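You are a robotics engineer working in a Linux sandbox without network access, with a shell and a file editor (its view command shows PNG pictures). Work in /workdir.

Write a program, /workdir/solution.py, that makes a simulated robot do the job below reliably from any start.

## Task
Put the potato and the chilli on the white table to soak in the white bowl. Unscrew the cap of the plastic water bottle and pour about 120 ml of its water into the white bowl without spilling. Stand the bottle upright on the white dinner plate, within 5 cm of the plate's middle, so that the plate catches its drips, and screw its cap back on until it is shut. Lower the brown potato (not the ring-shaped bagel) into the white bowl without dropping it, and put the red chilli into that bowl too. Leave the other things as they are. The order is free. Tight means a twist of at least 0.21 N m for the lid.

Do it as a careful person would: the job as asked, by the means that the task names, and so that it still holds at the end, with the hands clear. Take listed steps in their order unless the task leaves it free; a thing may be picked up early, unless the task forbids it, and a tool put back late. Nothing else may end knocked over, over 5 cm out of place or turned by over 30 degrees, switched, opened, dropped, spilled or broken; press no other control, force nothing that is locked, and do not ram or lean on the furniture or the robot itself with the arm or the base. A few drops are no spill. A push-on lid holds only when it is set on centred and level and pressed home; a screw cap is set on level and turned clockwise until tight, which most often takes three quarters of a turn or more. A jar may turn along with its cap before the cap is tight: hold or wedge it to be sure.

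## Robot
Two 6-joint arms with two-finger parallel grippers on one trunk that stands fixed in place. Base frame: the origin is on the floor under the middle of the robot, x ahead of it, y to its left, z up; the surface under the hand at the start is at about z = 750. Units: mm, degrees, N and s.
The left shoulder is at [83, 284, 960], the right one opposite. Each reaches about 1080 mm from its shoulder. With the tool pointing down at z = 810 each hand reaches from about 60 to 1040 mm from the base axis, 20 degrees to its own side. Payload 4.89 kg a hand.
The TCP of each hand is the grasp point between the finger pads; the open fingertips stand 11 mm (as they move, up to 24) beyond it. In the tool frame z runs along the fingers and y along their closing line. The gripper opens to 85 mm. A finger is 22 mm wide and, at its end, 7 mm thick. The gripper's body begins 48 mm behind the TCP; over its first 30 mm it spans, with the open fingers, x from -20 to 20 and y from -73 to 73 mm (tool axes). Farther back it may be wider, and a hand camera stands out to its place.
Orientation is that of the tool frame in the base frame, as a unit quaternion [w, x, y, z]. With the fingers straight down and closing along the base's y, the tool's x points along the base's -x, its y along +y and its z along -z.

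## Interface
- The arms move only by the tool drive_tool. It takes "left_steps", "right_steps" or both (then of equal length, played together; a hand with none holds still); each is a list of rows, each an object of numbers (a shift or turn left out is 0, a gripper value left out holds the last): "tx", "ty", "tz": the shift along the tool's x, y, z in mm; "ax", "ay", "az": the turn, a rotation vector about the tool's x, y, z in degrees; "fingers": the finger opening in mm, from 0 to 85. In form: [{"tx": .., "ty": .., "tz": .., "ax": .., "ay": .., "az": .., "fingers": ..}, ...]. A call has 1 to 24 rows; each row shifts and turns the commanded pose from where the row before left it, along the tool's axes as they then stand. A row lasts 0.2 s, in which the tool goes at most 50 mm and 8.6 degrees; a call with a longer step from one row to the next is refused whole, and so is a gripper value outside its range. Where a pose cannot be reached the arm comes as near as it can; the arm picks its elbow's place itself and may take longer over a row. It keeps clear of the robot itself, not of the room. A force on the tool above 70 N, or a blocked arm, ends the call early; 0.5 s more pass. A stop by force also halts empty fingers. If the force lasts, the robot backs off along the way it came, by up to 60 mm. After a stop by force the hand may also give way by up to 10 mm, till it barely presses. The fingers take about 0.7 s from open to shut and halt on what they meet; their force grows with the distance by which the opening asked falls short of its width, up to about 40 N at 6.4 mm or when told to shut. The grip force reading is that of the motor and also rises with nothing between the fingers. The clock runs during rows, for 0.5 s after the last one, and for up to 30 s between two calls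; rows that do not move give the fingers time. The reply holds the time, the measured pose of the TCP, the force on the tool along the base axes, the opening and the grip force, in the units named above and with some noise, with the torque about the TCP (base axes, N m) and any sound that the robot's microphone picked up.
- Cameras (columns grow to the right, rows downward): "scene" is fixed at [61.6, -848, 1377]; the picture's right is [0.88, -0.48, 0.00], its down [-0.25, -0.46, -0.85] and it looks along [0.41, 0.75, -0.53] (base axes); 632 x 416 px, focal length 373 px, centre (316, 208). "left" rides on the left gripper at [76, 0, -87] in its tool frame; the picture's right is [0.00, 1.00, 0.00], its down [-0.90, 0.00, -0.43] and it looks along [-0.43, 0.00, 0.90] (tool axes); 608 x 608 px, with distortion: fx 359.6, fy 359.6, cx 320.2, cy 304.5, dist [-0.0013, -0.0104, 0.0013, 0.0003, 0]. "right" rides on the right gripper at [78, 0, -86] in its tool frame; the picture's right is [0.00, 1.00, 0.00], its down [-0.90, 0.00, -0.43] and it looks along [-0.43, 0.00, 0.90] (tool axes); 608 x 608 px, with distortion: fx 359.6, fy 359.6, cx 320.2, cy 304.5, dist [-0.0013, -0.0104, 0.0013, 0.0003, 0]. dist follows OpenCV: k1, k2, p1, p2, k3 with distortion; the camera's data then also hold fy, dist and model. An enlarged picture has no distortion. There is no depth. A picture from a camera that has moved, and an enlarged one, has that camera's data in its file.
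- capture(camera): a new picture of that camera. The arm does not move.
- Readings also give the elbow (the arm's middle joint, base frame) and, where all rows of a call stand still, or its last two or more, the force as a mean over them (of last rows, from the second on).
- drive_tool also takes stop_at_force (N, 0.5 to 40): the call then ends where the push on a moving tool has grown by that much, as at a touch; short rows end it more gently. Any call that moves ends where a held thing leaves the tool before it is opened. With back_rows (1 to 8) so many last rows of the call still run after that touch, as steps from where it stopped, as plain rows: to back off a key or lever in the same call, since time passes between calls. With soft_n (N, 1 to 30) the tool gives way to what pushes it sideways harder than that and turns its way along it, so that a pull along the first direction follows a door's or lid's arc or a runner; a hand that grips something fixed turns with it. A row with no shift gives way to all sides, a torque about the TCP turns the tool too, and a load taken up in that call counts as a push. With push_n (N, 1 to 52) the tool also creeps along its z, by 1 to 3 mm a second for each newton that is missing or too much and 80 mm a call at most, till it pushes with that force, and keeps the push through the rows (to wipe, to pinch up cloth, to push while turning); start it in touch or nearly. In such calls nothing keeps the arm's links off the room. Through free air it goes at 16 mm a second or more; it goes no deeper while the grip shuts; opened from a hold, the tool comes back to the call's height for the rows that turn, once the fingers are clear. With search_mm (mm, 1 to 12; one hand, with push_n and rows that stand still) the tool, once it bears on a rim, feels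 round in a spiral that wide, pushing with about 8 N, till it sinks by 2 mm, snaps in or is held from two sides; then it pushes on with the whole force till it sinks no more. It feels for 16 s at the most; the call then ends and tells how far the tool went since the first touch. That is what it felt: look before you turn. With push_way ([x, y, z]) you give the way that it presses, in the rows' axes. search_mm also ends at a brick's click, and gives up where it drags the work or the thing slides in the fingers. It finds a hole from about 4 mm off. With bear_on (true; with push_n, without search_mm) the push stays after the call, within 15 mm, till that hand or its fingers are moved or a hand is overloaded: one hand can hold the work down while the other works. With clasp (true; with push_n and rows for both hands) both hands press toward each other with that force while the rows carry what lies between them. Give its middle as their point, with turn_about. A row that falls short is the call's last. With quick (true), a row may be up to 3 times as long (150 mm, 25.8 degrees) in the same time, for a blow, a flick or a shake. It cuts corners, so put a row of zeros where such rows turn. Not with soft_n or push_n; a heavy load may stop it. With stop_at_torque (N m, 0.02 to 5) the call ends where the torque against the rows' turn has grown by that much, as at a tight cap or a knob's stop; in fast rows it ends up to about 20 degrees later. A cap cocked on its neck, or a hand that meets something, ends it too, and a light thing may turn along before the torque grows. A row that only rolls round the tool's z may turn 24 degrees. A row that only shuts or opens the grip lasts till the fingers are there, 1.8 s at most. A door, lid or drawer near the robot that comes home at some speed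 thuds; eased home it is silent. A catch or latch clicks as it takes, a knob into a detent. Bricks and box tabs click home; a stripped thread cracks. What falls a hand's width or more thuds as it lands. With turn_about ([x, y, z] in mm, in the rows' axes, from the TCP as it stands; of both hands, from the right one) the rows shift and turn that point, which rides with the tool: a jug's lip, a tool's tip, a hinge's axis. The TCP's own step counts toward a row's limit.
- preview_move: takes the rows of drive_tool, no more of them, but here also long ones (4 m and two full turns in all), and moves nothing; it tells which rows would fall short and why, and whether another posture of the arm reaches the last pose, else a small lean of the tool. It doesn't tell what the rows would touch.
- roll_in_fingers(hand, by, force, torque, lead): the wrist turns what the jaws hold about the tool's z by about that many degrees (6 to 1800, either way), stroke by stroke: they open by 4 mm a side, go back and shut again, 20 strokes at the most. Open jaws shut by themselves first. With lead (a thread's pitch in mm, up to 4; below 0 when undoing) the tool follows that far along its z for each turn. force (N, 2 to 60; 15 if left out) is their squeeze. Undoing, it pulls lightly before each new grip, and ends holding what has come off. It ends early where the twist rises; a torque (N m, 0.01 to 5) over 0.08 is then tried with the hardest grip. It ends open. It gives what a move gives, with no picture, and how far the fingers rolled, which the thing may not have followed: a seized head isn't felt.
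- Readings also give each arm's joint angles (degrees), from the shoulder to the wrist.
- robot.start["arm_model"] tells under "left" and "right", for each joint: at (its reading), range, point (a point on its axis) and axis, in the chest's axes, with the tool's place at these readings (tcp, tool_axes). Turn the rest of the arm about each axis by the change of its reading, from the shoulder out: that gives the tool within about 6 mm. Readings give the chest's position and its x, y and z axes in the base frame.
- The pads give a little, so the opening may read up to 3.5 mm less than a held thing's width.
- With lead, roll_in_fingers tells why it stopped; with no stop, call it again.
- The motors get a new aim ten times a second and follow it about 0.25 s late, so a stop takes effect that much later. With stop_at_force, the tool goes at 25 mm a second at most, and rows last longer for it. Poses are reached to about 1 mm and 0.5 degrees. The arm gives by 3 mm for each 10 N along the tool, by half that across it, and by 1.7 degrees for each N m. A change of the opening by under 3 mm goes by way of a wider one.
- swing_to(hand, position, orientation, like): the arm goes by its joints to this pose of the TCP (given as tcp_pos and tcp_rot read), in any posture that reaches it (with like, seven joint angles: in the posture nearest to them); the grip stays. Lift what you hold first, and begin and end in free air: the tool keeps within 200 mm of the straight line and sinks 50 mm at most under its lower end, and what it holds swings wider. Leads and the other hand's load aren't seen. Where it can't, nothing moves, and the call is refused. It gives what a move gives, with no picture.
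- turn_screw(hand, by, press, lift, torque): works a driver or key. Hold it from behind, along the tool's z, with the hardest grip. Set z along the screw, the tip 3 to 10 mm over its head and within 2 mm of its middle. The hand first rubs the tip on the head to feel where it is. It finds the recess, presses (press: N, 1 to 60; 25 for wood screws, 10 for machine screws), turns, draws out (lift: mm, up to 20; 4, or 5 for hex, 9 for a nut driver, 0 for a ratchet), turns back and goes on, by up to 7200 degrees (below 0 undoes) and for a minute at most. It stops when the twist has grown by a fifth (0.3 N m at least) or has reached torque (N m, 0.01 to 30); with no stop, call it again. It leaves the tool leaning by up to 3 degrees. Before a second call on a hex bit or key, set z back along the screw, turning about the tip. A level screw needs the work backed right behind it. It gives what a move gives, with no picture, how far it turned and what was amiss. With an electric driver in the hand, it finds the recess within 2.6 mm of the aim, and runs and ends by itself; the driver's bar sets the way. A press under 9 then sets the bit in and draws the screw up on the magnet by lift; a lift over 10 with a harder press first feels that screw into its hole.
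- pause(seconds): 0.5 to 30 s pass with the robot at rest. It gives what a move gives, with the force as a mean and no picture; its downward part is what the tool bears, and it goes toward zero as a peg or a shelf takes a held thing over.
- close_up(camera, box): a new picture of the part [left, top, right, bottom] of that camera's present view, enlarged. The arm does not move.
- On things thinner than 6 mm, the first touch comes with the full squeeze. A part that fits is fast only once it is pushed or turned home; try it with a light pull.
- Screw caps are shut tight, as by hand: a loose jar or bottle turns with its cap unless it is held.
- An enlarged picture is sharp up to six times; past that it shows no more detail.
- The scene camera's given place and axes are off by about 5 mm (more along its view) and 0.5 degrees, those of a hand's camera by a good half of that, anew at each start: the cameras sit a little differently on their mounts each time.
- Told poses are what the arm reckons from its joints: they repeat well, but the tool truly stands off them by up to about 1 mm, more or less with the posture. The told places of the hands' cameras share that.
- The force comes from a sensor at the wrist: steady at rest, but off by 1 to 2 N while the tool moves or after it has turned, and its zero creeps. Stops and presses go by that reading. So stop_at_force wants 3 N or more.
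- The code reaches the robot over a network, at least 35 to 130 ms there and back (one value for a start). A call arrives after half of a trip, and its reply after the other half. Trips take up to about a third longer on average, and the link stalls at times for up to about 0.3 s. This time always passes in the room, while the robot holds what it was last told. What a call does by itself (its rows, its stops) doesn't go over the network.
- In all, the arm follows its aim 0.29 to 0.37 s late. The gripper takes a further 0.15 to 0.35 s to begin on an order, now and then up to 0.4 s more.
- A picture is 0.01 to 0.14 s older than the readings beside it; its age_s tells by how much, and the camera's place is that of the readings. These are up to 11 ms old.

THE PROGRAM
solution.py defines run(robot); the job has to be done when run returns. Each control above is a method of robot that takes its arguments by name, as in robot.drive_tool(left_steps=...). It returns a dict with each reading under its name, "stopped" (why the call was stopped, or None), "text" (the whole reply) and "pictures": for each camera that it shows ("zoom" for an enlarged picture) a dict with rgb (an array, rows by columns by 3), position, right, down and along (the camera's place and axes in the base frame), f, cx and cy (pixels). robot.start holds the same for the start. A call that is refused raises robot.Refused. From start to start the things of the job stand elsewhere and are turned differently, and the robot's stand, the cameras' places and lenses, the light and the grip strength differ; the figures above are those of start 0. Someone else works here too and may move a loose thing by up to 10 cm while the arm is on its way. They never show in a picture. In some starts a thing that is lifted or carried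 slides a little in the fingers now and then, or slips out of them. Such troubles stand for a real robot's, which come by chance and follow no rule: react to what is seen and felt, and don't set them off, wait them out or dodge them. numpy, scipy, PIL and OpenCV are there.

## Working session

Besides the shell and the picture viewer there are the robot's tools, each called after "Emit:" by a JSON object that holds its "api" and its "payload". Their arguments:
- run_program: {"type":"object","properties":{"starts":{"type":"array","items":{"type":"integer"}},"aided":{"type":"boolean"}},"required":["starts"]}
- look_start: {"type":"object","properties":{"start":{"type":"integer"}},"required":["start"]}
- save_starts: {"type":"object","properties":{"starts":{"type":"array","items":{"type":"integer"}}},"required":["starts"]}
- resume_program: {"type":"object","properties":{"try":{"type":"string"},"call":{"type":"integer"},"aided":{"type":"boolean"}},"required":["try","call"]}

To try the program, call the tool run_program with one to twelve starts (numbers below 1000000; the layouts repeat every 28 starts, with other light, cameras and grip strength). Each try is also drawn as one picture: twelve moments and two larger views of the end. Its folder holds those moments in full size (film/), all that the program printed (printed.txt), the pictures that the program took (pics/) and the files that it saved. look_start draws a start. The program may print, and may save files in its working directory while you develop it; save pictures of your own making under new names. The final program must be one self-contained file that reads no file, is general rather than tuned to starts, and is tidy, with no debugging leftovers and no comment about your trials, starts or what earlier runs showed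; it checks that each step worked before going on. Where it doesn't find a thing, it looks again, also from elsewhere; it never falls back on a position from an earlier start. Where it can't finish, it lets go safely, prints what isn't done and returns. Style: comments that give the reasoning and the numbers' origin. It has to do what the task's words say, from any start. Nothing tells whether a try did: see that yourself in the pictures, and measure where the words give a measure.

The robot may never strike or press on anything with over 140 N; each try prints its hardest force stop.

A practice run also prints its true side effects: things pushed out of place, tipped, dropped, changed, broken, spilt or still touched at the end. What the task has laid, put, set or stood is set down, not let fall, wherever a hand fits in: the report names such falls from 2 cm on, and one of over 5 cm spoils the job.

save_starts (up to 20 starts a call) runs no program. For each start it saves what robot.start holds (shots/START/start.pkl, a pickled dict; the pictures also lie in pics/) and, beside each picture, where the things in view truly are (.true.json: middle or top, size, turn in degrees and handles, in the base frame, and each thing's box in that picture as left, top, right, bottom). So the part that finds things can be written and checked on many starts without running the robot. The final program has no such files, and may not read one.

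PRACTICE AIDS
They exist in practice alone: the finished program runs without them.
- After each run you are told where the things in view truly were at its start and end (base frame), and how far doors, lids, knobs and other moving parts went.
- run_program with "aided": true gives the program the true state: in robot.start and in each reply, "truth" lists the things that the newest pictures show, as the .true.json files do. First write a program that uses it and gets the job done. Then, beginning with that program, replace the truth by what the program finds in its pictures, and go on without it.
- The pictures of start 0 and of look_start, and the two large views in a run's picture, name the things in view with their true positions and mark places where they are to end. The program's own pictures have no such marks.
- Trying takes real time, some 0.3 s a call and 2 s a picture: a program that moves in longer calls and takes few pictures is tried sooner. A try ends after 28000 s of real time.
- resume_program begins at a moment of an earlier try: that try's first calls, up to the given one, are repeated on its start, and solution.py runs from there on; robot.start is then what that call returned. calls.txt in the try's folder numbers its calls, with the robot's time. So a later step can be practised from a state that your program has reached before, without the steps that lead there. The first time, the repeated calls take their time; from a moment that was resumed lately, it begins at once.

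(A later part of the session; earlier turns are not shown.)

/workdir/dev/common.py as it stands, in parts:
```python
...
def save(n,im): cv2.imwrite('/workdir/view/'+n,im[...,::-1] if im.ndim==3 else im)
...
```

View /workdir/runs/017_start5615/film.png

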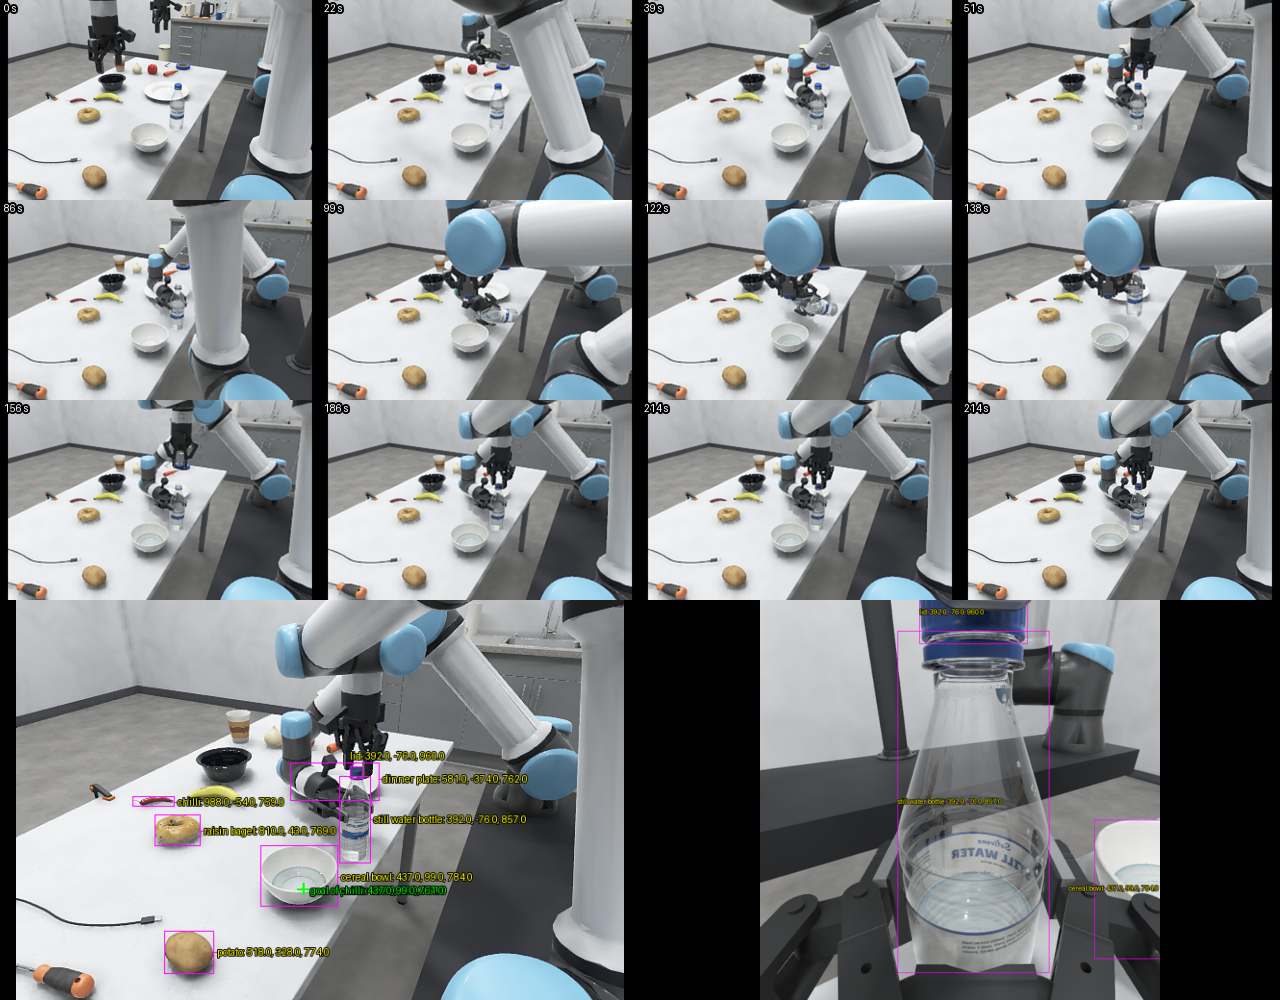

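```bash
cd /workdir; for d in runs/01[2-5]*; do [ -f $d/log.txt ] && echo $d $(grep "roll_" $d/log.txt | grep "'by': 540" | sed -e "s/g4.*//" ); done; echo; grep -B12 -A10 "'by': 540" runs/015_start10/log.txt | cut -c1-200
```

```text
runs/012_start200 #94 roll_ r t215 w1204 p[ 601.2 -368.3 985. ] F[-0.3 -0.3 0.2]
runs/012_start203 #108 roll_ r t229 w1288 p[ 715.7 -276.1 984.2] F[-0.6 0.2 0.3]
runs/012_start206 #93 roll_ r t201 w1149 p[ 751.8 -247. 984.2] F[-0.2 -0.1 -0.1]
runs/012_start209 #85 roll_ l t197 w1135 p[412.6 242.2 975.5] F[ 0.2 0.3 -0.2]
runs/012_start212 #95 roll_ r t226 w1235 p[ 583.6 -286.6 984.4] F[-0.7 0.4 -0.5]
runs/012_start215 #94 roll_ r t220 w1183 p[ 558.8 -303.7 984.7] F[ 0. -0.6 -0.6]
runs/012_start218 #87 roll_ l t199 w1144 p[423.8 165.5 977. ] F[ 0. 0.1 -0.2]
runs/012_start221 #96 roll_ r t220 w1199 p[ 579.1 -445.1 984.2] F[-0.6 -0.4 -0.1]
runs/012_start226 #92 roll_ r t204 w1142 p[ 638.5 -270.5 983.7] F[ 0.6 -0.3 0.4]
runs/012_start229 #91 roll_ r t201 w1149 p[ 379.3 -226.5 985.5] F[ 0.1 -0.6 -0.2]
runs/012_start232 #87 roll_ l t193 w1085 p[330. 13.9 978.1] F[-0.1 0.7 -0.7]
runs/012_start235 #93 roll_ r t210 w1135 p[ 753.7 -197.8 985.3] F[ 0.5 0. -0.5]
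runs/013_start0
runs/013_start1
runs/013_start10 #63 roll_ r t151 w400 p[ 750.8 -248.2 984.2] F[ 0.2 0. -0.1]
runs/013_start11
runs/013_start2 #106 roll_ r t236 w858 p[ 635.6 -268.9 984.3] F[-0.4 0.6 -0.2]
runs/013_start3
runs/013_start4
runs/013_start5
runs/013_start6
runs/013_start7 #110 roll_ r t277 w1012 p[ 721.5 -270.6 994.4] F[ 0. 0.2 -0.1] #111 roll_ r t320 w1121 p[ 720.4 -271.1 993.8] F[-0.3 0.1 -0.3] #112 roll_ r t363 w1220 p[ 719.8 -270.8 994.8] F[-0.2 0.1 -0.4]
runs/013_start8
runs/013_start9 #102 roll_ r t226 w797 p[ 734.6 -155.2 975.7] F[0.1 0.4 0. ]
runs/014_start0 #97 roll_ l t226 w701 p[357.6 202.9 977.1] F[ 1.9 3.8 -1.3]
runs/014_start13 #95 roll_ l t231 w759 p[409.3 240.2 976.7] F[-0.7 4.8 4.8]
runs/014_start14 #102 roll_ r t227 w698 p[ 640.2 -289.6 983.6] F[-4.4 9.5 7.3]
runs/014_start16 #105 roll_ r t224 w745 p[ 585.8 -287.5 983.7] F[ 2.9 -8.7 5.5]
runs/014_start17
runs/014_start18
runs/014_start6 #121 roll_ r t257 w812 p[ 555. -261.7 984. ] F[-1.9 2.9 1.5]
runs/014_start8
runs/015_start10 #96 roll_ r t217 w727 p[ 753.5 -249.5 984.6] F[ 4. 10.5 -2.9]
runs/015_start16 #99 roll_ r t205 w666 p[ 585.4 -287. 984.5] F[ 3.2 -9.1 5.4]
runs/015_start4 #101 roll_ r t214 w729 p[ 600.6 -366.1 983.8] F[-0.6 -1.2 -1.7]
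runs/015_start7 #96 roll_ r t215 w699 p[ 718.6 -276.7 984.1] F[ 2.3 -7.2 -10.6]

    #91 captu l t187 w665
    = find_ring [84.7 -0.9  0.8]
  > screw_on
   > bring_capper 150.0
    > go right [ 753.6 -249.2 1069. ] z[   0    0 -100] y-117 ()
     #92 drive r13 t191 w673 p[ 753.9 -249.1 1069. ] F[-2.3 -7.6  1.7] g31.4/40.7 
   = bring_capper [ 753.6 -249.2  984. ]
   > seat_cap [ 753.6 -249.2  984. ] z[   0    0 -100] y-117
    #93 drive r6 t193 w676 p[ 753.4 -249.1  998.8] F[-2.6 -7.4  2. ] g31.4/41.0 
    #94 drive r20 t197 w685 p[ 753.4 -249.2  987.7] F[0.1 0.  0.4] g31.4/40.5 {'stop_at_force': 4} STOP stopped in row 17 (right hand): the force on the tool changed by as much as was asked; the comma
   = seat_cap True
   #95 drive r22 t202 w697 p[ 753.5 -249.3  985.3] F[ 1.8 10.7  3.9] g31.4/40.8 {'push_n': 6, 'stop_at_torque': 0.8}
   #96 roll_ r t217 w727 p[ 753.5 -249.5  984.6] F[ 4.  10.5 -2.9] g46.5/0.1 {'by': 540, 'force': 30, 'torque': 0.4, 'lead': 3.0} STOP the twist at the wrist rose to the torque asked for ['fingers rol
   #97 drive r5 t219 w731 p[ 753.2 -249.7 1069.1] F[ 3.9 10.1 -2.8] g85.1/0.0 
   > cap_gap
    #98 captu l t219 w733 [lid 753 -250 966 0 y-120]
    = find_ring [84.9 -0.9  0.9]
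    = find_cap_gap 1.8
   = cap_gap 1.8
  > release_bottle
   #99 drive l2 t221 w736 p[ 754.  -251.9  873.2] F[0.5 0.1 0.1] g85.1/0.0 
   #100 drive l6 t223 w739 p[ 680.4 -210.1  873.1] F[ 0.6 -0.6 -0.3] g85.1/0.0 
   > see_standing_bottle
```

```bash
cd /workdir; for r in 012_start206 015_start10; do echo == $r; grep -E "#[0-9]+ (drive|roll_|swing|pause) r" runs/$r/log.txt | sed -e 's/^ *//' -e 's/ w[0-9]* / /' | cut -c1-150 | head -42; done
```

```text
== 012_start206
#3 drive r8 t5 p[ 399.8 -250.5 1319.9] F[ 0.7  0.2 -0.2] g85.1/0.0 
#7 drive r9 t10 p[ 720.2 -250.5 1299.8] F[-0.3  0.3 -0.2] g85.1/0.0 
#21 drive r9 t50 p[ 711.2 -323.3 1195.9] F[-0.9 -1.1  0.9] g85.1/0.1 
#35 drive r9 t65 p[ 753.5 -245.1 1068.8] F[ 0.1 -0.3  0.2] g85.1/0.0 
#37 drive r5 t67 p[ 749.1 -244.6 1013.8] F[0.  0.  0.5] g48.4/0.0 
#39 drive r4 t68 p[ 749.4 -245.5  984. ] F[0.2 0.2 0.1] g47.9/0.0 
#40 roll_ r t92 p[ 749.9 -244.3  992.1] F[-1.6 -2.   2. ] g31.1/43.6 {'by': -720, 'force': 40, 'torque': 1.5, 'lead': -3.0} STOP it has come off its t
#41 drive r5 t94 p[ 749.8 -244.4 1007.4] F[-1.3 -1.9  2. ] g31.1/43.1 
#42 drive r4 t95 p[ 749.9 -244.5 1057.2] F[-1.5 -1.9  2.2] g31.1/42.5 
#45 drive r19 t102 p[ 450.3 -330.5 1150.1] F[0.6 0.1 0.1] g31.1/43.0 
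#47 drive r12 t108 p[ 755.9 -175.8 1159.7] F[-1.8 -1.5  0.3] g31.1/43.2 
#61 drive r2 t132 p[ 754.1 -175.9 1160. ] F[-1.1 -2.   0.7] g31.1/42.6 
#75 drive r14 t158 p[ 754.6 -439.6 1021.3] F[-1.3 -1.5 -0.4] g31.1/42.8 
#87 drive r11 t174 p[ 752.  -247.1 1069.4] F[-1.2 -2.5  2.2] g31.1/42.9 
#88 drive r6 t175 p[ 751.6 -247.   999.5] F[-1.4 -2.2  2.2] g31.1/43.0 
#89 drive r20 t180 p[ 751.9 -247.1  987.5] F[ 0.1 -0.3  0.7] g31.1/43.0 {'stop_at_force': 4} STOP stopped in row 17 (right hand): the force on the too
#90 drive r22 t185 p[ 752.3 -247.4  984.9] F[3.3 3.4 6.2] g31.1/43.3 {'push_n': 6, 'stop_at_torque': 0.8}
#91 drive r10 t186 p[ 752.2 -247.3  985. ] F[0.5 0.1 0.3] g31.1/42.6 {'stop_at_force': 5} STOP stopped in row 3 (right hand): the force on the tool ch
#92 drive r2 t187 p[ 752.2 -247.3  985. ] F[ 1.6 -0.5 -0.4] g31.1/42.4 
#93 roll_ r t201 p[ 751.8 -247.   984.2] F[-0.2 -0.1 -0.1] g46.5/0.0 {'by': 540, 'force': 30, 'torque': 0.4, 'lead': 3.0} STOP the twist at the wrist 
#94 drive r5 t203 p[ 751.7 -246.9 1069. ] F[-0.1 -0.3  0. ] g85.1/0.1 
#99 drive r11 t210 p[ 600.5 -630.5 1150.6] F[-0.8 -0.9  0.5] g85.1/0.0 
#103 drive r11 t221 p[ 805.6 -277.1 1081.9] F[ 0.1 -1.4  0.2] g85.1/0.0 
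#125 drive r14 t271 p[690.2 161.  906.1] F[-0.9 -1.3  1. ] g85.1/0.1 
#127 drive r3 t273 p[690.5 160.6 858.5] F[-1.  -1.7  1. ] g85.1/0.2 
#129 drive r5 t276 p[690.2 160.4 811. ] F[-1.1 -0.8  1.2] g40.3/0.1 
#130 drive r9 t278 p[690.  161.2 775.9] F[ 0.  -0.1  0. ] g40.3/0.0 {'stop_at_force': 6}
#131 drive r2 t280 p[690.  161.2 776. ] F[-0.1 -0.1  0.2] g17.6/42.6 
#132 drive r4 t281 p[690.  161.3 795.6] F[ 0.  -0.6 -0.7] g17.6/43.0 
#133 drive r6 t283 p[690.  161.2 906.4] F[ 0.3 -0.2 -0.7] g17.6/42.1 
#134 drive r11 t287 p[728.2  47.7 968. ] F[-1.  -1.6  0.7] g17.6/43.1 
#136 drive r6 t289 p[730.1  47.6 883. ] F[-0.9 -1.7  0.8] g17.6/43.4 
#138 drive r4 t290 p[730.9  48.1 851.2] F[-1.1 -1.8  1. ] g17.6/43.5 
#139 drive r17 t295 p[731.6  47.5 813.1] F[0.9 0.5 0.7] g17.6/42.8 {'stop_at_force': 3} STOP stopped in row 17 (right hand): the force on the tool cha
#140 drive r2 t296 p[730.9  47.1 813. ] F[ 0.3  0.  -0.4] g24.1/0.1 
#141 drive r8 t299 p[729.7  47.3 882.9] F[0.  0.2 0.1] g24.1/0.0 
#142 drive r5 t300 p[729.2  47.4 967.9] F[ 0.3  0.  -0.5] g85.1/0.2 
#145 drive r13 t305 p[ 598.3 -331.6 1269. ] F[ 0.4  1.  -1.5] g85.1/0.1 
== 015_start10
#3 drive r7 t5 p[ 400.3 -250.3 1320.2] F[-0.1 -0.4 -0.5] g85.1/0.0 
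#7 drive r9 t10 p[ 720.3 -250.2 1299.9] F[-0.3 -0.4  0. ] g85.1/0.1 
#21 drive r9 t48 p[ 704.5 -325.7 1196.7] F[-1.2 -3.8  0.9] g85.1/0.0 
#34 drive r9 t63 p[ 746.9 -249.7 1069. ] F[-0.3 -0.3  0.2] g85.1/0.1 
#36 drive r5 t65 p[ 742.4 -247.9 1014.4] F[ 0.  -0.9  0.2] g48.5/0.1 
#38 drive r4 t67 p[ 743.4 -247.9  983.8] F[ 0.1 -0.8 -0.2] g48.5/0.1 
#39 roll_ r t91 p[ 745.5 -247.7  992.3] F[-2.3 -6.8  1.6] g31.4/40.6 {'by': -720, 'force': 40, 'torque': 1.5, 'lead': -3.0} STOP it has come off its t
#40 drive r5 t92 p[ 745.6 -247.8 1007.8] F[-2.4 -6.9  1.6] g31.4/41.0 
#41 drive r4 t94 p[ 745.2 -247.7 1057.5] F[-2.3 -7.   1.4] g31.4/40.5 
#43 drive r22 t101 p[ 450.  -480.7 1150.4] F[ 0.7  0.1 -0.6] g31.4/40.5 
#45 drive r15 t109 p[ 748.  -177.4 1019.8] F[-1.6 -6.4  0.2] g31.4/40.8 
#49 drive r9 t116 p[ 635.5  -42.2 1061.7] F[-1.9 -7.2  0.7] g31.4/40.5 
#64 drive r2 t141 p[ 635.7  -42.2 1061.9] F[-2.6 -7.5  1.5] g31.4/41.2 
#78 drive r21 t168 p[ 450.6 -481.8 1149.8] F[ 0.5  0.2 -0.2] g31.4/41.2 
#80 drive r11 t175 p[ 693.7 -358.1 1060.5] F[-1.7 -5.   0.2] g31.4/40.9 
#92 drive r13 t191 p[ 753.9 -249.1 1069. ] F[-2.3 -7.6  1.7] g31.4/40.7 
#93 drive r6 t193 p[ 753.4 -249.1  998.8] F[-2.6 -7.4  2. ] g31.4/41.0 
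#94 drive r20 t197 p[ 753.4 -249.2  987.7] F[0.1 0.  0.4] g31.4/40.5 {'stop_at_force': 4} STOP stopped in row 17 (right hand): the force on the tool c
#95 drive r22 t202 p[ 753.5 -249.3  985.3] F[ 1.8 10.7  3.9] g31.4/40.8 {'push_n': 6, 'stop_at_torque': 0.8}
#96 roll_ r t217 p[ 753.5 -249.5  984.6] F[ 4.  10.5 -2.9] g46.5/0.1 {'by': 540, 'force': 30, 'torque': 0.4, 'lead': 3.0} STOP the twist at the wrist 
#97 drive r5 t219 p[ 753.2 -249.7 1069.1] F[ 3.9 10.1 -2.8] g85.1/0.0 
#102 drive r11 t226 p[ 598.6 -630.  1150.4] F[ 3.2  8.9 -2.8] g85.1/0.1 
#106 drive r11 t238 p[ 806.8 -281.1 1080.5] F[ 3.8  9.  -2.4] g85.1/0.0 
#109 drive r12 t243 p[ 598.6 -629.9 1270.1] F[ 3.4  7.9 -2.6] g85.1/0.1 
```

```bash
cd /workdir; diff <(cat dev/src_012/*.py) <(cat dev/src_015/*.py) | grep -n "roll\|force\|torque" | head -40; sed -n 860,1010p solution.py
```

```text
176:>         capper.drive([{"az": 10}] * 22, push_n=6, stop_at_torque=0.8)
197:<         capper.drive([{"az": 10}] * 22, push_n=6, stop_at_torque=0.8)
199:<         if not capper.shift(8 * UP, step=1, stop_at_force=5):

# ---------------------------------------------------------------------------------------------
# Moving
# ---------------------------------------------------------------------------------------------
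Posture = namedtuple("Posture", "pose joints")
NOTHING = np.zeros((0, 4))


def posture(side, pose, wrist):
    """The pose with its joint angles, if clear of their ends and of the wrist's singularity."""
    joints = solve_joints(side, pose, wrist)
    if joints is None or joint_room(joints) < 6 or abs(joints[4]) < 14:
        return None
    return Posture(pose, joints)


def wrist_of(joints):
    return 1 if joints[4] > 0 else -1


def between(a, b, share):
    """The pose that share of the straight way from a to b."""
    twist = Rotation.from_matrix(a.axes.T @ b.axes).as_rotvec()
    return Pose(a.point + share * (b.point - a.point),
                a.axes @ Rotation.from_rotvec(share * twist).as_matrix())


def paced(poses, step, spin):
    """The way through the poses, cut into rows of at most step mm and spin degrees."""
    efforts = [max(np.linalg.norm(b.point - a.point) / step,
                   angle_between(a.axes, b.axes) / spin, 1e-6)
               for a, b in zip(poses, poses[1:])]
    marks = np.concatenate([[0], np.cumsum(efforts)])
    # Half a row at each end eases the start and the stop.
    shares = np.array([0.5] + [1.0] * int(marks[-1]) + [0.5])
    places = np.interp(np.cumsum(shares) / shares.sum() * marks[-1], marks, np.arange(len(poses)))
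    legs = np.minimum(places.astype(int), len(poses) - 2)
    return [between(poses[leg], poses[leg + 1], place - leg) for leg, place in zip(legs, places)]


def rows_through(poses):
    """drive_tool's rows from the first pose through the others."""
    return [dict(zip(("tx", "ty", "tz", "ax", "ay", "az"), map(float, [
        *(b.point - a.point) @ a.axes,
        *Rotation.from_matrix(a.axes.T @ b.axes).as_rotvec(degrees=True)])))
        for a, b in zip(poses, poses[1:])]


class Link:
    """The robot, and its latest readings."""

    def __init__(self, robot):
        self.robot, self.readings = robot, dict(robot.start)

    def call(self, control, **arguments):
        try:
            reply = getattr(self.robot, control)(**arguments)
        except self.robot.Refused as refusal:
            raise NotAllowed(f"{control} was refused: {refusal}") from refusal
        self.readings.update(reply)
        return reply


class Arm:
    """One arm with its hand and camera."""

    def __init__(self, link, side):
        self.link, self.side = link, side
        self.aim = self.pose               # rows go on from the commanded, not the measured pose
        self.holds, self.load, self.held_width = None, NOTHING, OPEN
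        self.mount_error = np.zeros(3)

    def reading(self, name):
        return self.link.readings[f"{self.side}_{name}"]

    @property
    def pose(self):
        w, x, y, z = self.reading("tcp_rot")
        return Pose(np.array(self.reading("tcp_pos"), float),
                    Rotation.from_quat([x, y, z, w]).as_matrix())

    @property
    def joints(self):
        return np.delete(self.reading("joint angles"), 2)            # the third is always 0

    @property
    def width(self):
        return float(np.clip(self.reading("grip_width"), 0, OPEN + 1))

    @property
    def wrist(self):
        return wrist_of(self.joints)

    @property
    def posture(self):
        return Posture(self.aim, self.joints)

    def effort(self, choice):
        """A choice's cost with that of getting to it."""
        return choice.cost + travel_cost(self.joints, choice.postures[0].joints)

    def drive(self, rows, **options):
        """Play rows whose end the robot decides, and go on from where the tool then is."""
        reply = self.link.call("drive_tool", **{f"{self.side}_steps": rows}, **options)
        self.aim = self.pose
        self.check_hold()
        return reply["stopped"]

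    def check_hold(self):
        """A potato may roll in the fingers and be held yet; the bottle is not, once it narrows."""
        if self.holds and self.width < (0.88 if self.holds == "bottle" else 0.5) * self.held_width:
            name = self.holds
            self.take(None, NOTHING)
            raise Slipped(f"the {name} slipped out of the {self.side} hand")

    def roll(self, **arguments):
        reply = self.link.call("roll_in_fingers", hand=self.side, **arguments)
        self.aim = self.pose
        return reply

    def follow(self, poses, step=45.0, spin=8.0, fingers=None, **options):
        """Move through the poses; returns why the robot stopped early, or None."""
        way = paced([self.aim, *poses], step, spin)
        for first in range(0, len(way), 24):
            part = way[first:first + 24]
            rows = rows_through([self.aim, *part])
            if fingers is not None and not first:
                rows[0]["fingers"] = float(fingers)
            stopped = self.drive(rows, **options)
            if stopped:
                return stopped
            if np.linalg.norm(self.pose.point - part[-1].point) < 6:
                self.aim = part[-1]
        return None

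    def shift(self, by, **options):
        return self.follow([shifted(self.aim, by)], **options)

    def swing(self, goal):
        x, y, z, w = Rotation.from_matrix(goal.pose.axes).as_quat().tolist()
        reply = self.link.call("swing_to", hand=self.side, position=goal.pose.point.tolist(),
                               orientation=[w, x, y, z], like=np.insert(goal.joints, 2, 0).tolist())
        self.aim = self.pose if reply["stopped"] else goal.pose
        self.check_hold()
        return reply["stopped"]

    def grip(self, opening):
        """Shut or open the fingers to that opening; returns the opening that they reach."""
        rows = [{"fingers": float(min(opening, OPEN))}, {}]
        self.link.call("drive_tool", **{f"{self.side}_steps": rows})
        return self.width
```

Emit:
{"api": "run_program", "payload": {"starts": [5602,5604,5605,5607,5608,5610,5611,5613,5616,5619,5622,5623]}}

```text
start 5602: the program ran to its end; ended at 330 s after 150 calls; force stops 0; side effects: none; picture: runs/018_start5602/film.png
truly, at the start (base frame, mm): still water bottle middle [798.0, 138.0, 856.0], turned 46.0 degrees; cereal bowl middle [599.0, 111.0, 784.0], turned -58.0 degrees; dinner plate middle [638.0, -271.0, 762.0], turned -74.0 degrees; potato middle [949.0, 385.0, 774.0], turned -172.0 degrees; chilli middle [735.0, 263.0, 759.0], turned 165.0 degrees; lid middle [798.0, 138.0, 960.0], turned 46.0 degrees
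truly, at the end (base frame, mm): still water bottle middle [638.0, -272.0, 863.0], turned 35.0 degrees; cereal bowl middle [600.0, 112.0, 784.0], turned -57.0 degrees; dinner plate middle [638.0, -271.0, 762.0], turned -74.0 degrees; potato middle [606.0, 121.0, 782.0], turned 127.0 degrees; chilli middle [593.0, 72.0, 791.0], turned -48.0 degrees; wide usb plug middle [746.0, 438.0, 753.0], turned -140.0 degrees; lid middle [638.0, -272.0, 966.0], turned 94.0 degrees
About 122 ml of water are in the bowl.

start 5604: the program ran to its end; ended at 330 s after 154 calls; force stops 0; side effects: none; picture: runs/018_start5604/film.png
truly, at the start (base frame, mm): still water bottle middle [550.0, 79.0, 856.0], turned -89.0 degrees; cereal bowl middle [711.0, -59.0, 784.0], turned -113.0 degrees; dinner plate middle [603.0, -368.0, 762.0], turned 19.0 degrees; potato middle [605.0, 237.0, 774.0], turned -13.0 degrees; chilli middle [947.0, 12.0, 759.0], turned -2.0 degrees; lid middle [550.0, 79.0, 960.0], turned -89.0 degrees; wide usb plug middle [796.0, 338.0, 753.0], turned -140.0 degrees
truly, at the end (base frame, mm): still water bottle middle [601.0, -369.0, 863.0], turned -139.0 degrees; cereal bowl middle [711.0, -59.0, 784.0], turned -113.0 degrees; dinner plate middle [603.0, -368.0, 762.0], turned 20.0 degrees; potato middle [699.0, -61.0, 784.0], turned -54.0 degrees; chilli middle [735.0, -50.0, 786.0], turned 107.0 degrees; lid middle [601.0, -369.0, 966.0], turned -80.0 degrees
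About 122 ml of water are in the bowl.

start 5605: the program ran to its end; ended at 313 s after 142 calls; force stops 0; side effects: none; picture: runs/018_start5605/film.png
truly, at the start (base frame, mm): still water bottle middle [282.0, 244.0, 856.0], turned -135.0 degrees; cereal bowl middle [481.0, 98.0, 784.0], turned 83.0 degrees; dinner plate middle [376.0, -226.0, 762.0], turned 79.0 degrees; potato middle [634.0, 261.0, 774.0], turned 101.0 degrees; chilli middle [874.0, 164.0, 759.0], turned -57.0 degrees; cross screwdriver middle [610.0, 560.0, 765.0], turned 8.0 degrees; lid middle [282.0, 244.0, 960.0], turned -135.0 degrees; wide usb plug middle [546.0, 388.0, 753.0], turned -140.0 degrees
truly, at the end (base frame, mm): still water bottle middle [375.0, -229.0, 863.0], turned -134.0 degrees; cereal bowl middle [484.0, 101.0, 784.0], turned 83.0 degrees; dinner plate middle [376.0, -226.0, 762.0], turned 79.0 degrees; potato middle [474.0, 103.0, 782.0], turned 60.0 degrees; chilli middle [503.0, 82.0, 787.0], turned 43.0 degrees; lid middle [375.0, -229.0, 966.0], turned -77.0 degrees; wide usb plug middle [546.0, 388.0, 753.0], turned -140.0 degrees; raisin bagel middle [710.0, 143.0, 769.0]; apple middle [720.0, -540.0, 783.0], turned 30.0 degrees; cross screwdriver middle [610.0, 560.0, 765.0], turned 8.0 degrees
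truly, parts that move: laptop power button slides from 0 (shut) to 2 (open) mm: -0 at the start, -0 to -0 on the way, -0 at the end
About 120 ml of water are in the bowl.

start 5607: the program ran to its end; ended at 313 s after 144 calls; force stops 0; side effects: none; picture: runs/018_start5607/film.png
truly, at the start (base frame, mm): still water bottle middle [642.0, 369.0, 856.0], turned 126.0 degrees; cereal bowl middle [691.0, -30.0, 784.0], turned 0.0 degrees; dinner plate middle [721.0, -279.0, 762.0], turned 10.0 degrees; potato middle [832.0, 241.0, 774.0], turned -110.0 degrees; chilli middle [891.0, -10.0, 759.0], turned -163.0 degrees; lid middle [642.0, 369.0, 960.0], turned 126.0 degrees
truly, at the end (base frame, mm): still water bottle middle [718.0, -279.0, 863.0], turned 56.0 degrees; cereal bowl middle [694.0, -31.0, 784.0], turned -1.0 degrees; dinner plate middle [721.0, -279.0, 762.0], turned 10.0 degrees; potato middle [705.0, -32.0, 782.0], turned -111.0 degrees; chilli middle [665.0, -29.0, 789.0], turned -102.0 degrees; lid middle [718.0, -279.0, 966.0], turned 115.0 degrees; wide usb plug middle [796.0, 338.0, 753.0], turned -140.0 degrees
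truly, parts that move: laptop power button slides from 0 (shut) to 2 (open) mm: -0 at the start, -0 to -0 on the way, -0 at the end
About 121 ml of water are in the bowl.

start 5608: the program ran to its end; ended at 325 s after 149 calls; force stops 0; side effects: none; picture: runs/018_start5608/film.png
truly, at the start (base frame, mm): still water bottle middle [329.0, 15.0, 856.0], turned 122.0 degrees; cereal bowl middle [594.0, 126.0, 784.0], turned -71.0 degrees; dinner plate middle [608.0, -351.0, 762.0], turned 180.0 degrees; potato middle [464.0, 292.0, 774.0], turned 35.0 degrees; chilli middle [946.0, -55.0, 759.0], turned 92.0 degrees; lid middle [329.0, 15.0, 960.0], turned 122.0 degrees; wide usb plug middle [596.0, 338.0, 753.0], turned -140.0 degrees; cross screwdriver middle [660.0, 510.0, 765.0], turned 8.0 degrees
truly, at the end (base frame, mm): still water bottle middle [610.0, -353.0, 863.0], turned 72.0 degrees; cereal bowl middle [592.0, 127.0, 784.0], turned -72.0 degrees; dinner plate middle [608.0, -351.0, 762.0], turned 180.0 degrees; potato middle [585.0, 134.0, 782.0], turned 33.0 degrees; chilli middle [631.0, 114.0, 791.0], turned 32.0 degrees; lid middle [610.0, -353.0, 966.0], turned 121.0 degrees
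truly, parts that move: laptop power button slides from 0 (shut) to 2 (open) mm: -0 at the start, -0 to -0 on the way, -0 at the end
About 114 ml of water are in the bowl.

start 5610: the program ran to its end; ended at 325 s after 145 calls; force stops 0; side effects: none; picture: runs/018_start5610/film.png
truly, at the start (base frame, mm): still water bottle middle [501.0, 154.0, 856.0], turned -129.0 degrees; cereal bowl middle [754.0, 16.0, 784.0], turned 168.0 degrees; dinner plate middle [754.0, -248.0, 762.0], turned -171.0 degrees; potato middle [1002.0, 249.0, 774.0], turned -106.0 degrees; chilli middle [680.0, 155.0, 759.0], turned 160.0 degrees; lid middle [501.0, 154.0, 960.0], turned -129.0 degrees; wide usb plug middle [746.0, 388.0, 753.0], turned -140.0 degrees
truly, at the end (base frame, mm): still water bottle middle [752.0, -245.0, 863.0], turned -179.0 degrees; cereal bowl middle [754.0, 16.0, 784.0], turned 168.0 degrees; dinner plate middle [754.0, -248.0, 762.0], turned -171.0 degrees; potato middle [763.0, 9.0, 782.0], turned -145.0 degrees; chilli middle [733.0, 35.0, 788.0], turned -138.0 degrees; lid middle [752.0, -245.0, 966.0], turned -119.0 degrees
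About 120 ml of water are in the bowl.

start 5611: the program ran to its end; ended at 312 s after 144 calls; force stops 0; side effects: none; picture: runs/018_start5611/film.png
truly, at the start (base frame, mm): still water bottle middle [507.0, 191.0, 856.0], turned 137.0 degrees; cereal bowl middle [737.0, 148.0, 784.0], turned -80.0 degrees; dinner plate middle [755.0, -198.0, 762.0], turned 84.0 degrees; potato middle [637.0, 463.0, 774.0], turned 128.0 degrees; chilli middle [1048.0, 244.0, 759.0], turned -51.0 degrees; lid middle [507.0, 191.0, 960.0], turned 137.0 degrees; wide usb plug middle [746.0, 438.0, 753.0], turned -140.0 degrees
truly, at the end (base frame, mm): still water bottle middle [753.0, -196.0, 863.0], turned 98.0 degrees; cereal bowl middle [735.0, 147.0, 784.0], turned -81.0 degrees; dinner plate middle [755.0, -198.0, 762.0], turned 84.0 degrees; potato middle [727.0, 142.0, 783.0], turned 88.0 degrees; chilli middle [768.0, 149.0, 796.0], turned -106.0 degrees
truly, parts that move: clamp release lever turns from 0 (shut) to 20 (open) degrees: -0 at the start, -0 to -0 on the way, -0 at the end
About 128 ml of water are in the bowl.

start 5613: the program ran to its end; ended at 347 s after 153 calls; force stops 0; side effects: none; picture: runs/018_start5613/film.png
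truly, at the start (base frame, mm): still water bottle middle [409.0, 242.0, 856.0], turned -104.0 degrees; cereal bowl middle [584.0, -79.0, 784.0], turned 3.0 degrees; dinner plate middle [470.0, -335.0, 762.0], turned -105.0 degrees; potato middle [706.0, 275.0, 774.0], turned 100.0 degrees; chilli middle [908.0, 114.0, 759.0], turned -12.0 degrees; lid middle [409.0, 242.0, 960.0], turned -104.0 degrees; wide usb plug middle [596.0, 338.0, 753.0], turned -140.0 degrees; banana middle [795.0, -108.0, 766.0]
truly, at the end (base frame, mm): still water bottle middle [470.0, -338.0, 863.0], turned 175.0 degrees; cereal bowl middle [585.0, -83.0, 784.0], turned 5.0 degrees; dinner plate middle [470.0, -335.0, 762.0], turned -105.0 degrees; potato middle [592.0, -75.0, 782.0], turned 140.0 degrees; chilli middle [566.0, -102.0, 786.0], turned -45.0 degrees; lid middle [470.0, -338.0, 966.0], turned -127.0 degrees; wide usb plug middle [596.0, 338.0, 753.0], turned -140.0 degrees; cross screwdriver middle [660.0, 510.0, 765.0], turned 8.0 degrees
truly, parts that move: laptop lid turns from 0 (shut) to 125 (open) degrees: 108.1 at the start, 108.1 to 108.1 on the way, 108.1 at the end; laptop power button slides from 0 (shut) to 2 (open) mm: -0 at the start, -0 to -0 on the way, -0 at the end
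About 123 ml of water are in the bowl.

start 5616: the program ran to its end; ended at 302 s after 149 calls; force stops 0; side effects: none; picture: runs/018_start5616/film.png
truly, at the start (base frame, mm): still water bottle middle [590.0, 322.0, 856.0], turned -158.0 degrees; cereal bowl middle [510.0, 33.0, 784.0], turned 144.0 degrees; dinner plate middle [586.0, -285.0, 762.0], turned 140.0 degrees; potato middle [741.0, 310.0, 774.0], turned 172.0 degrees; chilli middle [725.0, 36.0, 759.0], turned 16.0 degrees; lid middle [590.0, 322.0, 960.0], turned -158.0 degrees; wide usb plug middle [696.0, 388.0, 753.0], turned -140.0 degrees
truly, at the end (base frame, mm): still water bottle middle [585.0, -284.0, 863.0], turned 141.0 degrees; cereal bowl middle [512.0, 34.0, 784.0], turned 144.0 degrees; dinner plate middle [586.0, -285.0, 762.0], turned 140.0 degrees; potato middle [517.0, 44.0, 782.0], turned 150.0 degrees; chilli middle [502.0, 8.0, 787.0], turned -23.0 degrees; lid middle [585.0, -284.0, 966.0], turned -159.0 degrees; wide usb plug middle [696.0, 388.0, 753.0], turned -140.0 degrees
truly, parts that move: laptop power button slides from 0 (shut) to 2 (open) mm: -0 at the start, -0 to -0 on the way, -0 at the end
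About 119 ml of water are in the bowl.

start 5619: the program ran to its end; ended at 305 s after 148 calls; force stops 0; side effects: none; picture: runs/018_start5619/film.png
truly, at the start (base frame, mm): still water bottle middle [538.0, 303.0, 856.0], turned 117.0 degrees; cereal bowl middle [662.0, 61.0, 784.0], turned 90.0 degrees; dinner plate middle [562.0, -304.0, 762.0], turned -125.0 degrees; potato middle [641.0, 405.0, 774.0], turned 113.0 degrees; chilli middle [804.0, 138.0, 759.0], turned 118.0 degrees; lid middle [538.0, 303.0, 960.0], turned 116.0 degrees; wide usb plug middle [746.0, 388.0, 753.0], turned -140.0 degrees; cross screwdriver middle [810.0, 560.0, 765.0], turned 8.0 degrees
truly, at the end (base frame, mm): still water bottle middle [559.0, -302.0, 863.0], turned 58.0 degrees; cereal bowl middle [664.0, 61.0, 784.0], turned 90.0 degrees; dinner plate middle [562.0, -304.0, 762.0], turned -124.0 degrees; potato middle [674.0, 67.0, 782.0], turned 112.0 degrees; chilli middle [641.0, 62.0, 786.0], turned -92.0 degrees; lid middle [559.0, -302.0, 966.0], turned 115.0 degrees; cross screwdriver middle [810.0, 560.0, 765.0], turned 8.0 degrees
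About 123 ml of water are in the bowl.

start 5622: the program ran to its end; ended at 329 s after 152 calls; force stops 0; side effects: none; picture: runs/018_start5622/film.png
truly, at the start (base frame, mm): still water bottle middle [422.0, 164.0, 856.0], turned 159.0 degrees; cereal bowl middle [683.0, 30.0, 784.0], turned 3.0 degrees; dinner plate middle [517.0, -537.0, 762.0], turned 12.0 degrees; potato middle [611.0, 372.0, 774.0], turned -146.0 degrees; chilli middle [683.0, 161.0, 759.0], turned 167.0 degrees; lid middle [422.0, 164.0, 960.0], turned 159.0 degrees
truly, at the end (base frame, mm): still water bottle middle [516.0, -547.0, 863.0], turned 39.0 degrees; cereal bowl middle [684.0, 28.0, 784.0], turned 4.0 degrees; dinner plate middle [517.0, -537.0, 762.0], turned 12.0 degrees; potato middle [680.0, 35.0, 782.0], turned -146.0 degrees; chilli middle [699.0, 4.0, 787.0], turned 30.0 degrees; lid middle [516.0, -547.0, 966.0], turned 101.0 degrees
truly, parts that move: laptop lid turns from 0 (shut) to 125 (open) degrees: 108.1 at the start, 108.1 to 108.1 on the way, 108.1 at the end; laptop power button slides from 0 (shut) to 2 (open) mm: -0 at the start, -0 to -0 on the way, -0 at the end
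About 120 ml of water are in the bowl.

start 5623: the program ran to its end; ended at 320 s after 148 calls; force stops 0; side effects: none; picture: runs/018_start5623/film.png
truly, at the start (base frame, mm): still water bottle middle [794.0, 207.0, 856.0], turned -40.0 degrees; cereal bowl middle [542.0, 26.0, 784.0], turned 82.0 degrees; dinner plate middle [701.0, -315.0, 762.0], turned -1.0 degrees; potato middle [582.0, 443.0, 774.0], turned 8.0 degrees; chilli middle [799.0, 29.0, 759.0], turned -110.0 degrees; lid middle [794.0, 207.0, 960.0], turned -40.0 degrees
truly, at the end (base frame, mm): still water bottle middle [698.0, -315.0, 863.0], turned -87.0 degrees; cereal bowl middle [542.0, 26.0, 784.0], turned 83.0 degrees; dinner plate middle [701.0, -315.0, 762.0], turned -1.0 degrees; potato middle [548.0, 38.0, 782.0], turned -32.0 degrees; chilli middle [527.0, 4.0, 786.0], turned -36.0 degrees
About 125 ml of water are in the bowl.
```

```bash
cd /workdir; ls runs/018_start5611 runs/018_start5611/film; ls runs/018_start5611/pics | tail -3; python3 - <<'EOF'
import glob
from PIL import Image, ImageDraw
ds = sorted(glob.glob('/workdir/runs/018_start*'))
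W, H = 427, 267
sheet = Image.new('RGB', (3 * W, 4 * H))
for i, d in enumerate(ds):
    im = Image.open(d + '/film.png').convert('RGB').crop((0, 600, 640, 1000)).resize((W, H))
    ImageDraw.Draw(im).text((14, 4), d[-4:], fill=(255, 0, 0))
    sheet.paste(im, (i % 3 * W, i // 3 * H))
sheet.save('/workdir/view/ends_018.png')
sheet = Image.new('RGB', (4 * 320, 3 * 320))
for i, d in enumerate(ds):
    fs = sorted(glob.glob(d + '/pics/*.png') + glob.glob(d + '/pics/*.jpg'))
    im = Image.open(fs[-1]).convert('RGB').resize((320, 320))
    ImageDraw.Draw(im).text((4, 4), d[-4:], fill=(255, 0, 0))
    sheet.paste(im, (i % 4 * 320, i // 4 * 320))
sheet.save('/workdir/view/bowls_018.png')
EOF
```

```text
runs/018_start5611:
calls.txt
film
film.png
pics
printed.txt
solution.py

runs/018_start5611/film:
00_0s.png
01_27s.png
02_44s.png
03_61s.png
04_109s.png
05_121s.png
06_145s.png
07_161s.png
08_192s.png
09_238s.png
10_266s.png
11_312s.png
163_left.png
170_left.json
170_left.png
```

View /workdir/view/bowls_018.png

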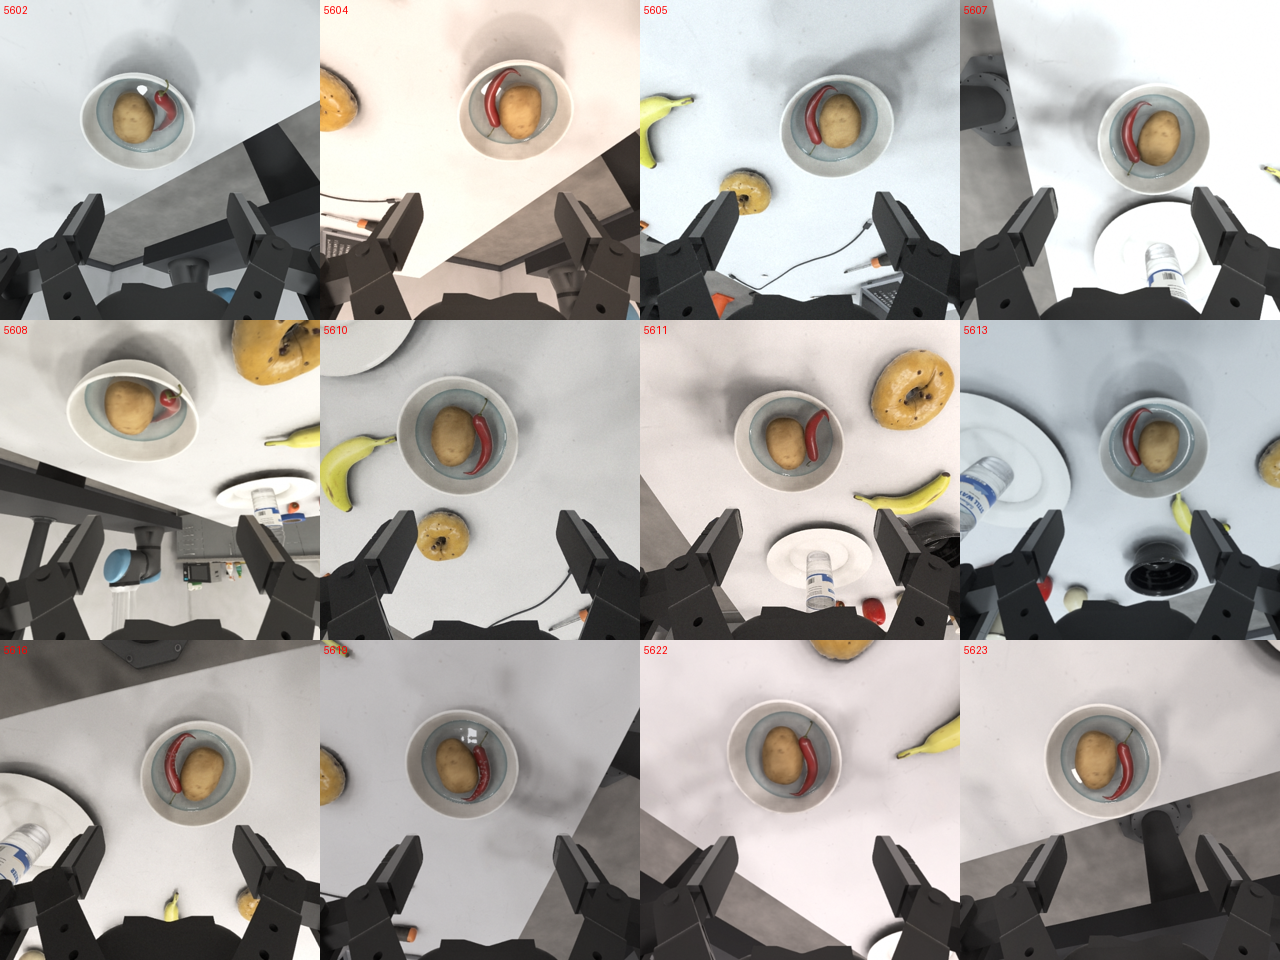

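View /workdir/view/ends_018.png

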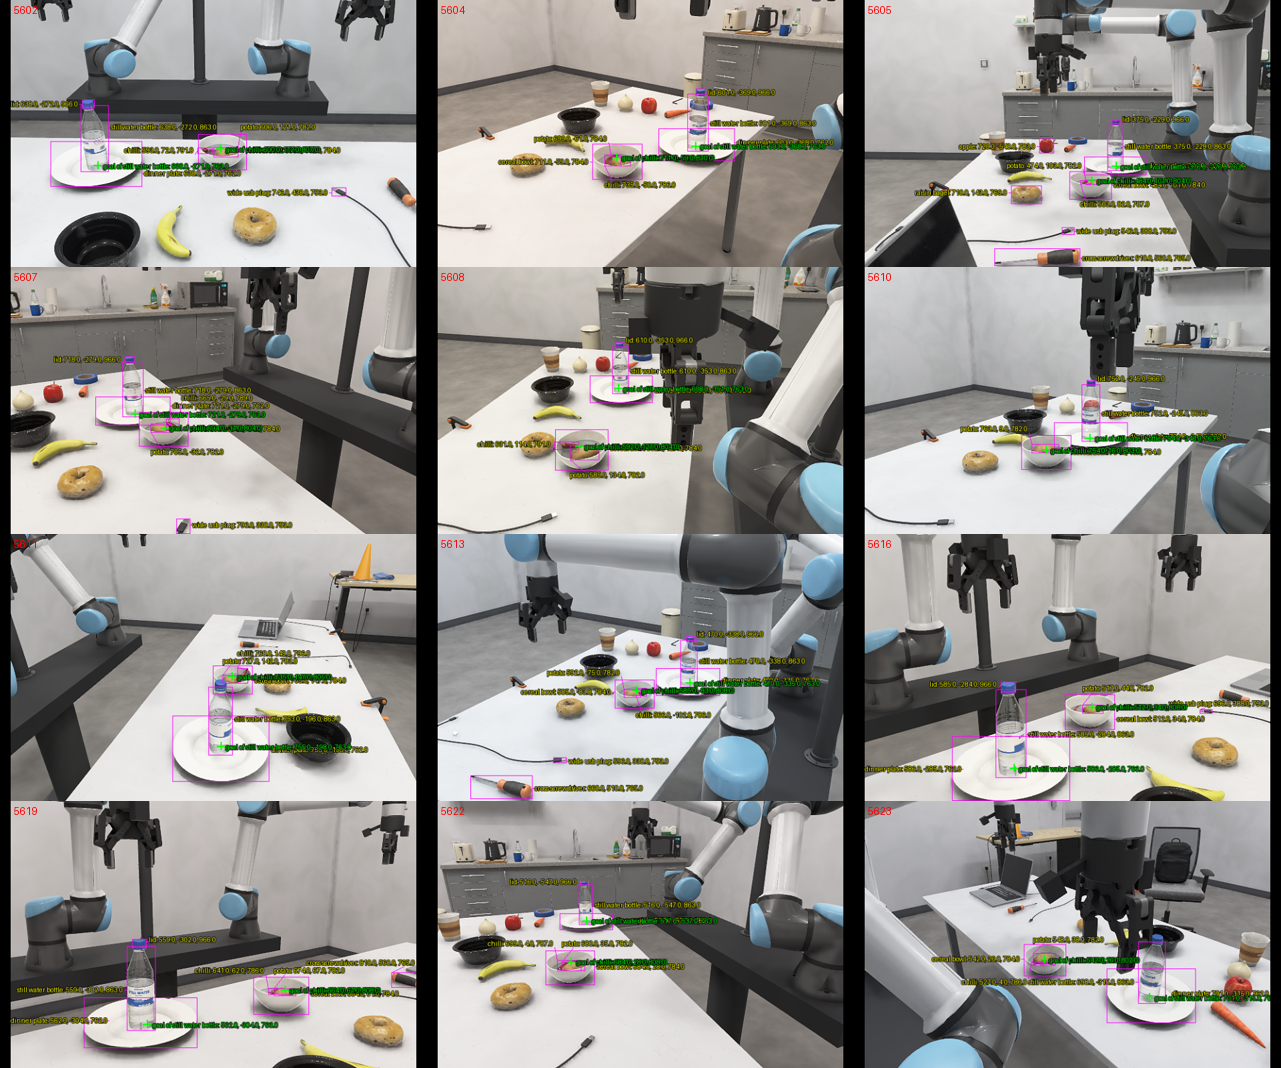

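```bash
cd /workdir; python3 - <<'EOF'
import glob, json
from PIL import Image, ImageDraw
sheet = Image.new('RGB', (1260, 420))
for i, (s, box) in enumerate(((5611, (250, 180, 400, 330)), (5623, (380, 160, 530, 310)))):
    f = sorted(glob.glob(f'/workdir/runs/018_start{s}/film/*.png'))[-1]
    im = Image.open(f).convert('RGB'); print(f, im.size)
    k = im.size[1] / 400
    box = [int((b - (16 if j % 2 == 0 else 0)) * k) for j, b in enumerate(box)]
    im = im.crop(box).resize((420, 420), Image.LANCZOS)
    ImageDraw.Draw(im).text((4, 4), str(s), fill=(255, 0, 0))
    sheet.paste(im, (i * 420, 0))
im = Image.open('/workdir/runs/018_start5611/pics/170_left.png').convert('RGB').crop((165, 115, 400, 350)).resize((420, 420), Image.LANCZOS)
sheet.paste(im, (840, 0))
sheet.save('/workdir/view/caps_018.png')
EOF
```

```text
/workdir/runs/018_start5611/film/11_312s.png (640, 400)
/workdir/runs/018_start5623/film/11_320s.png (640, 400)
```

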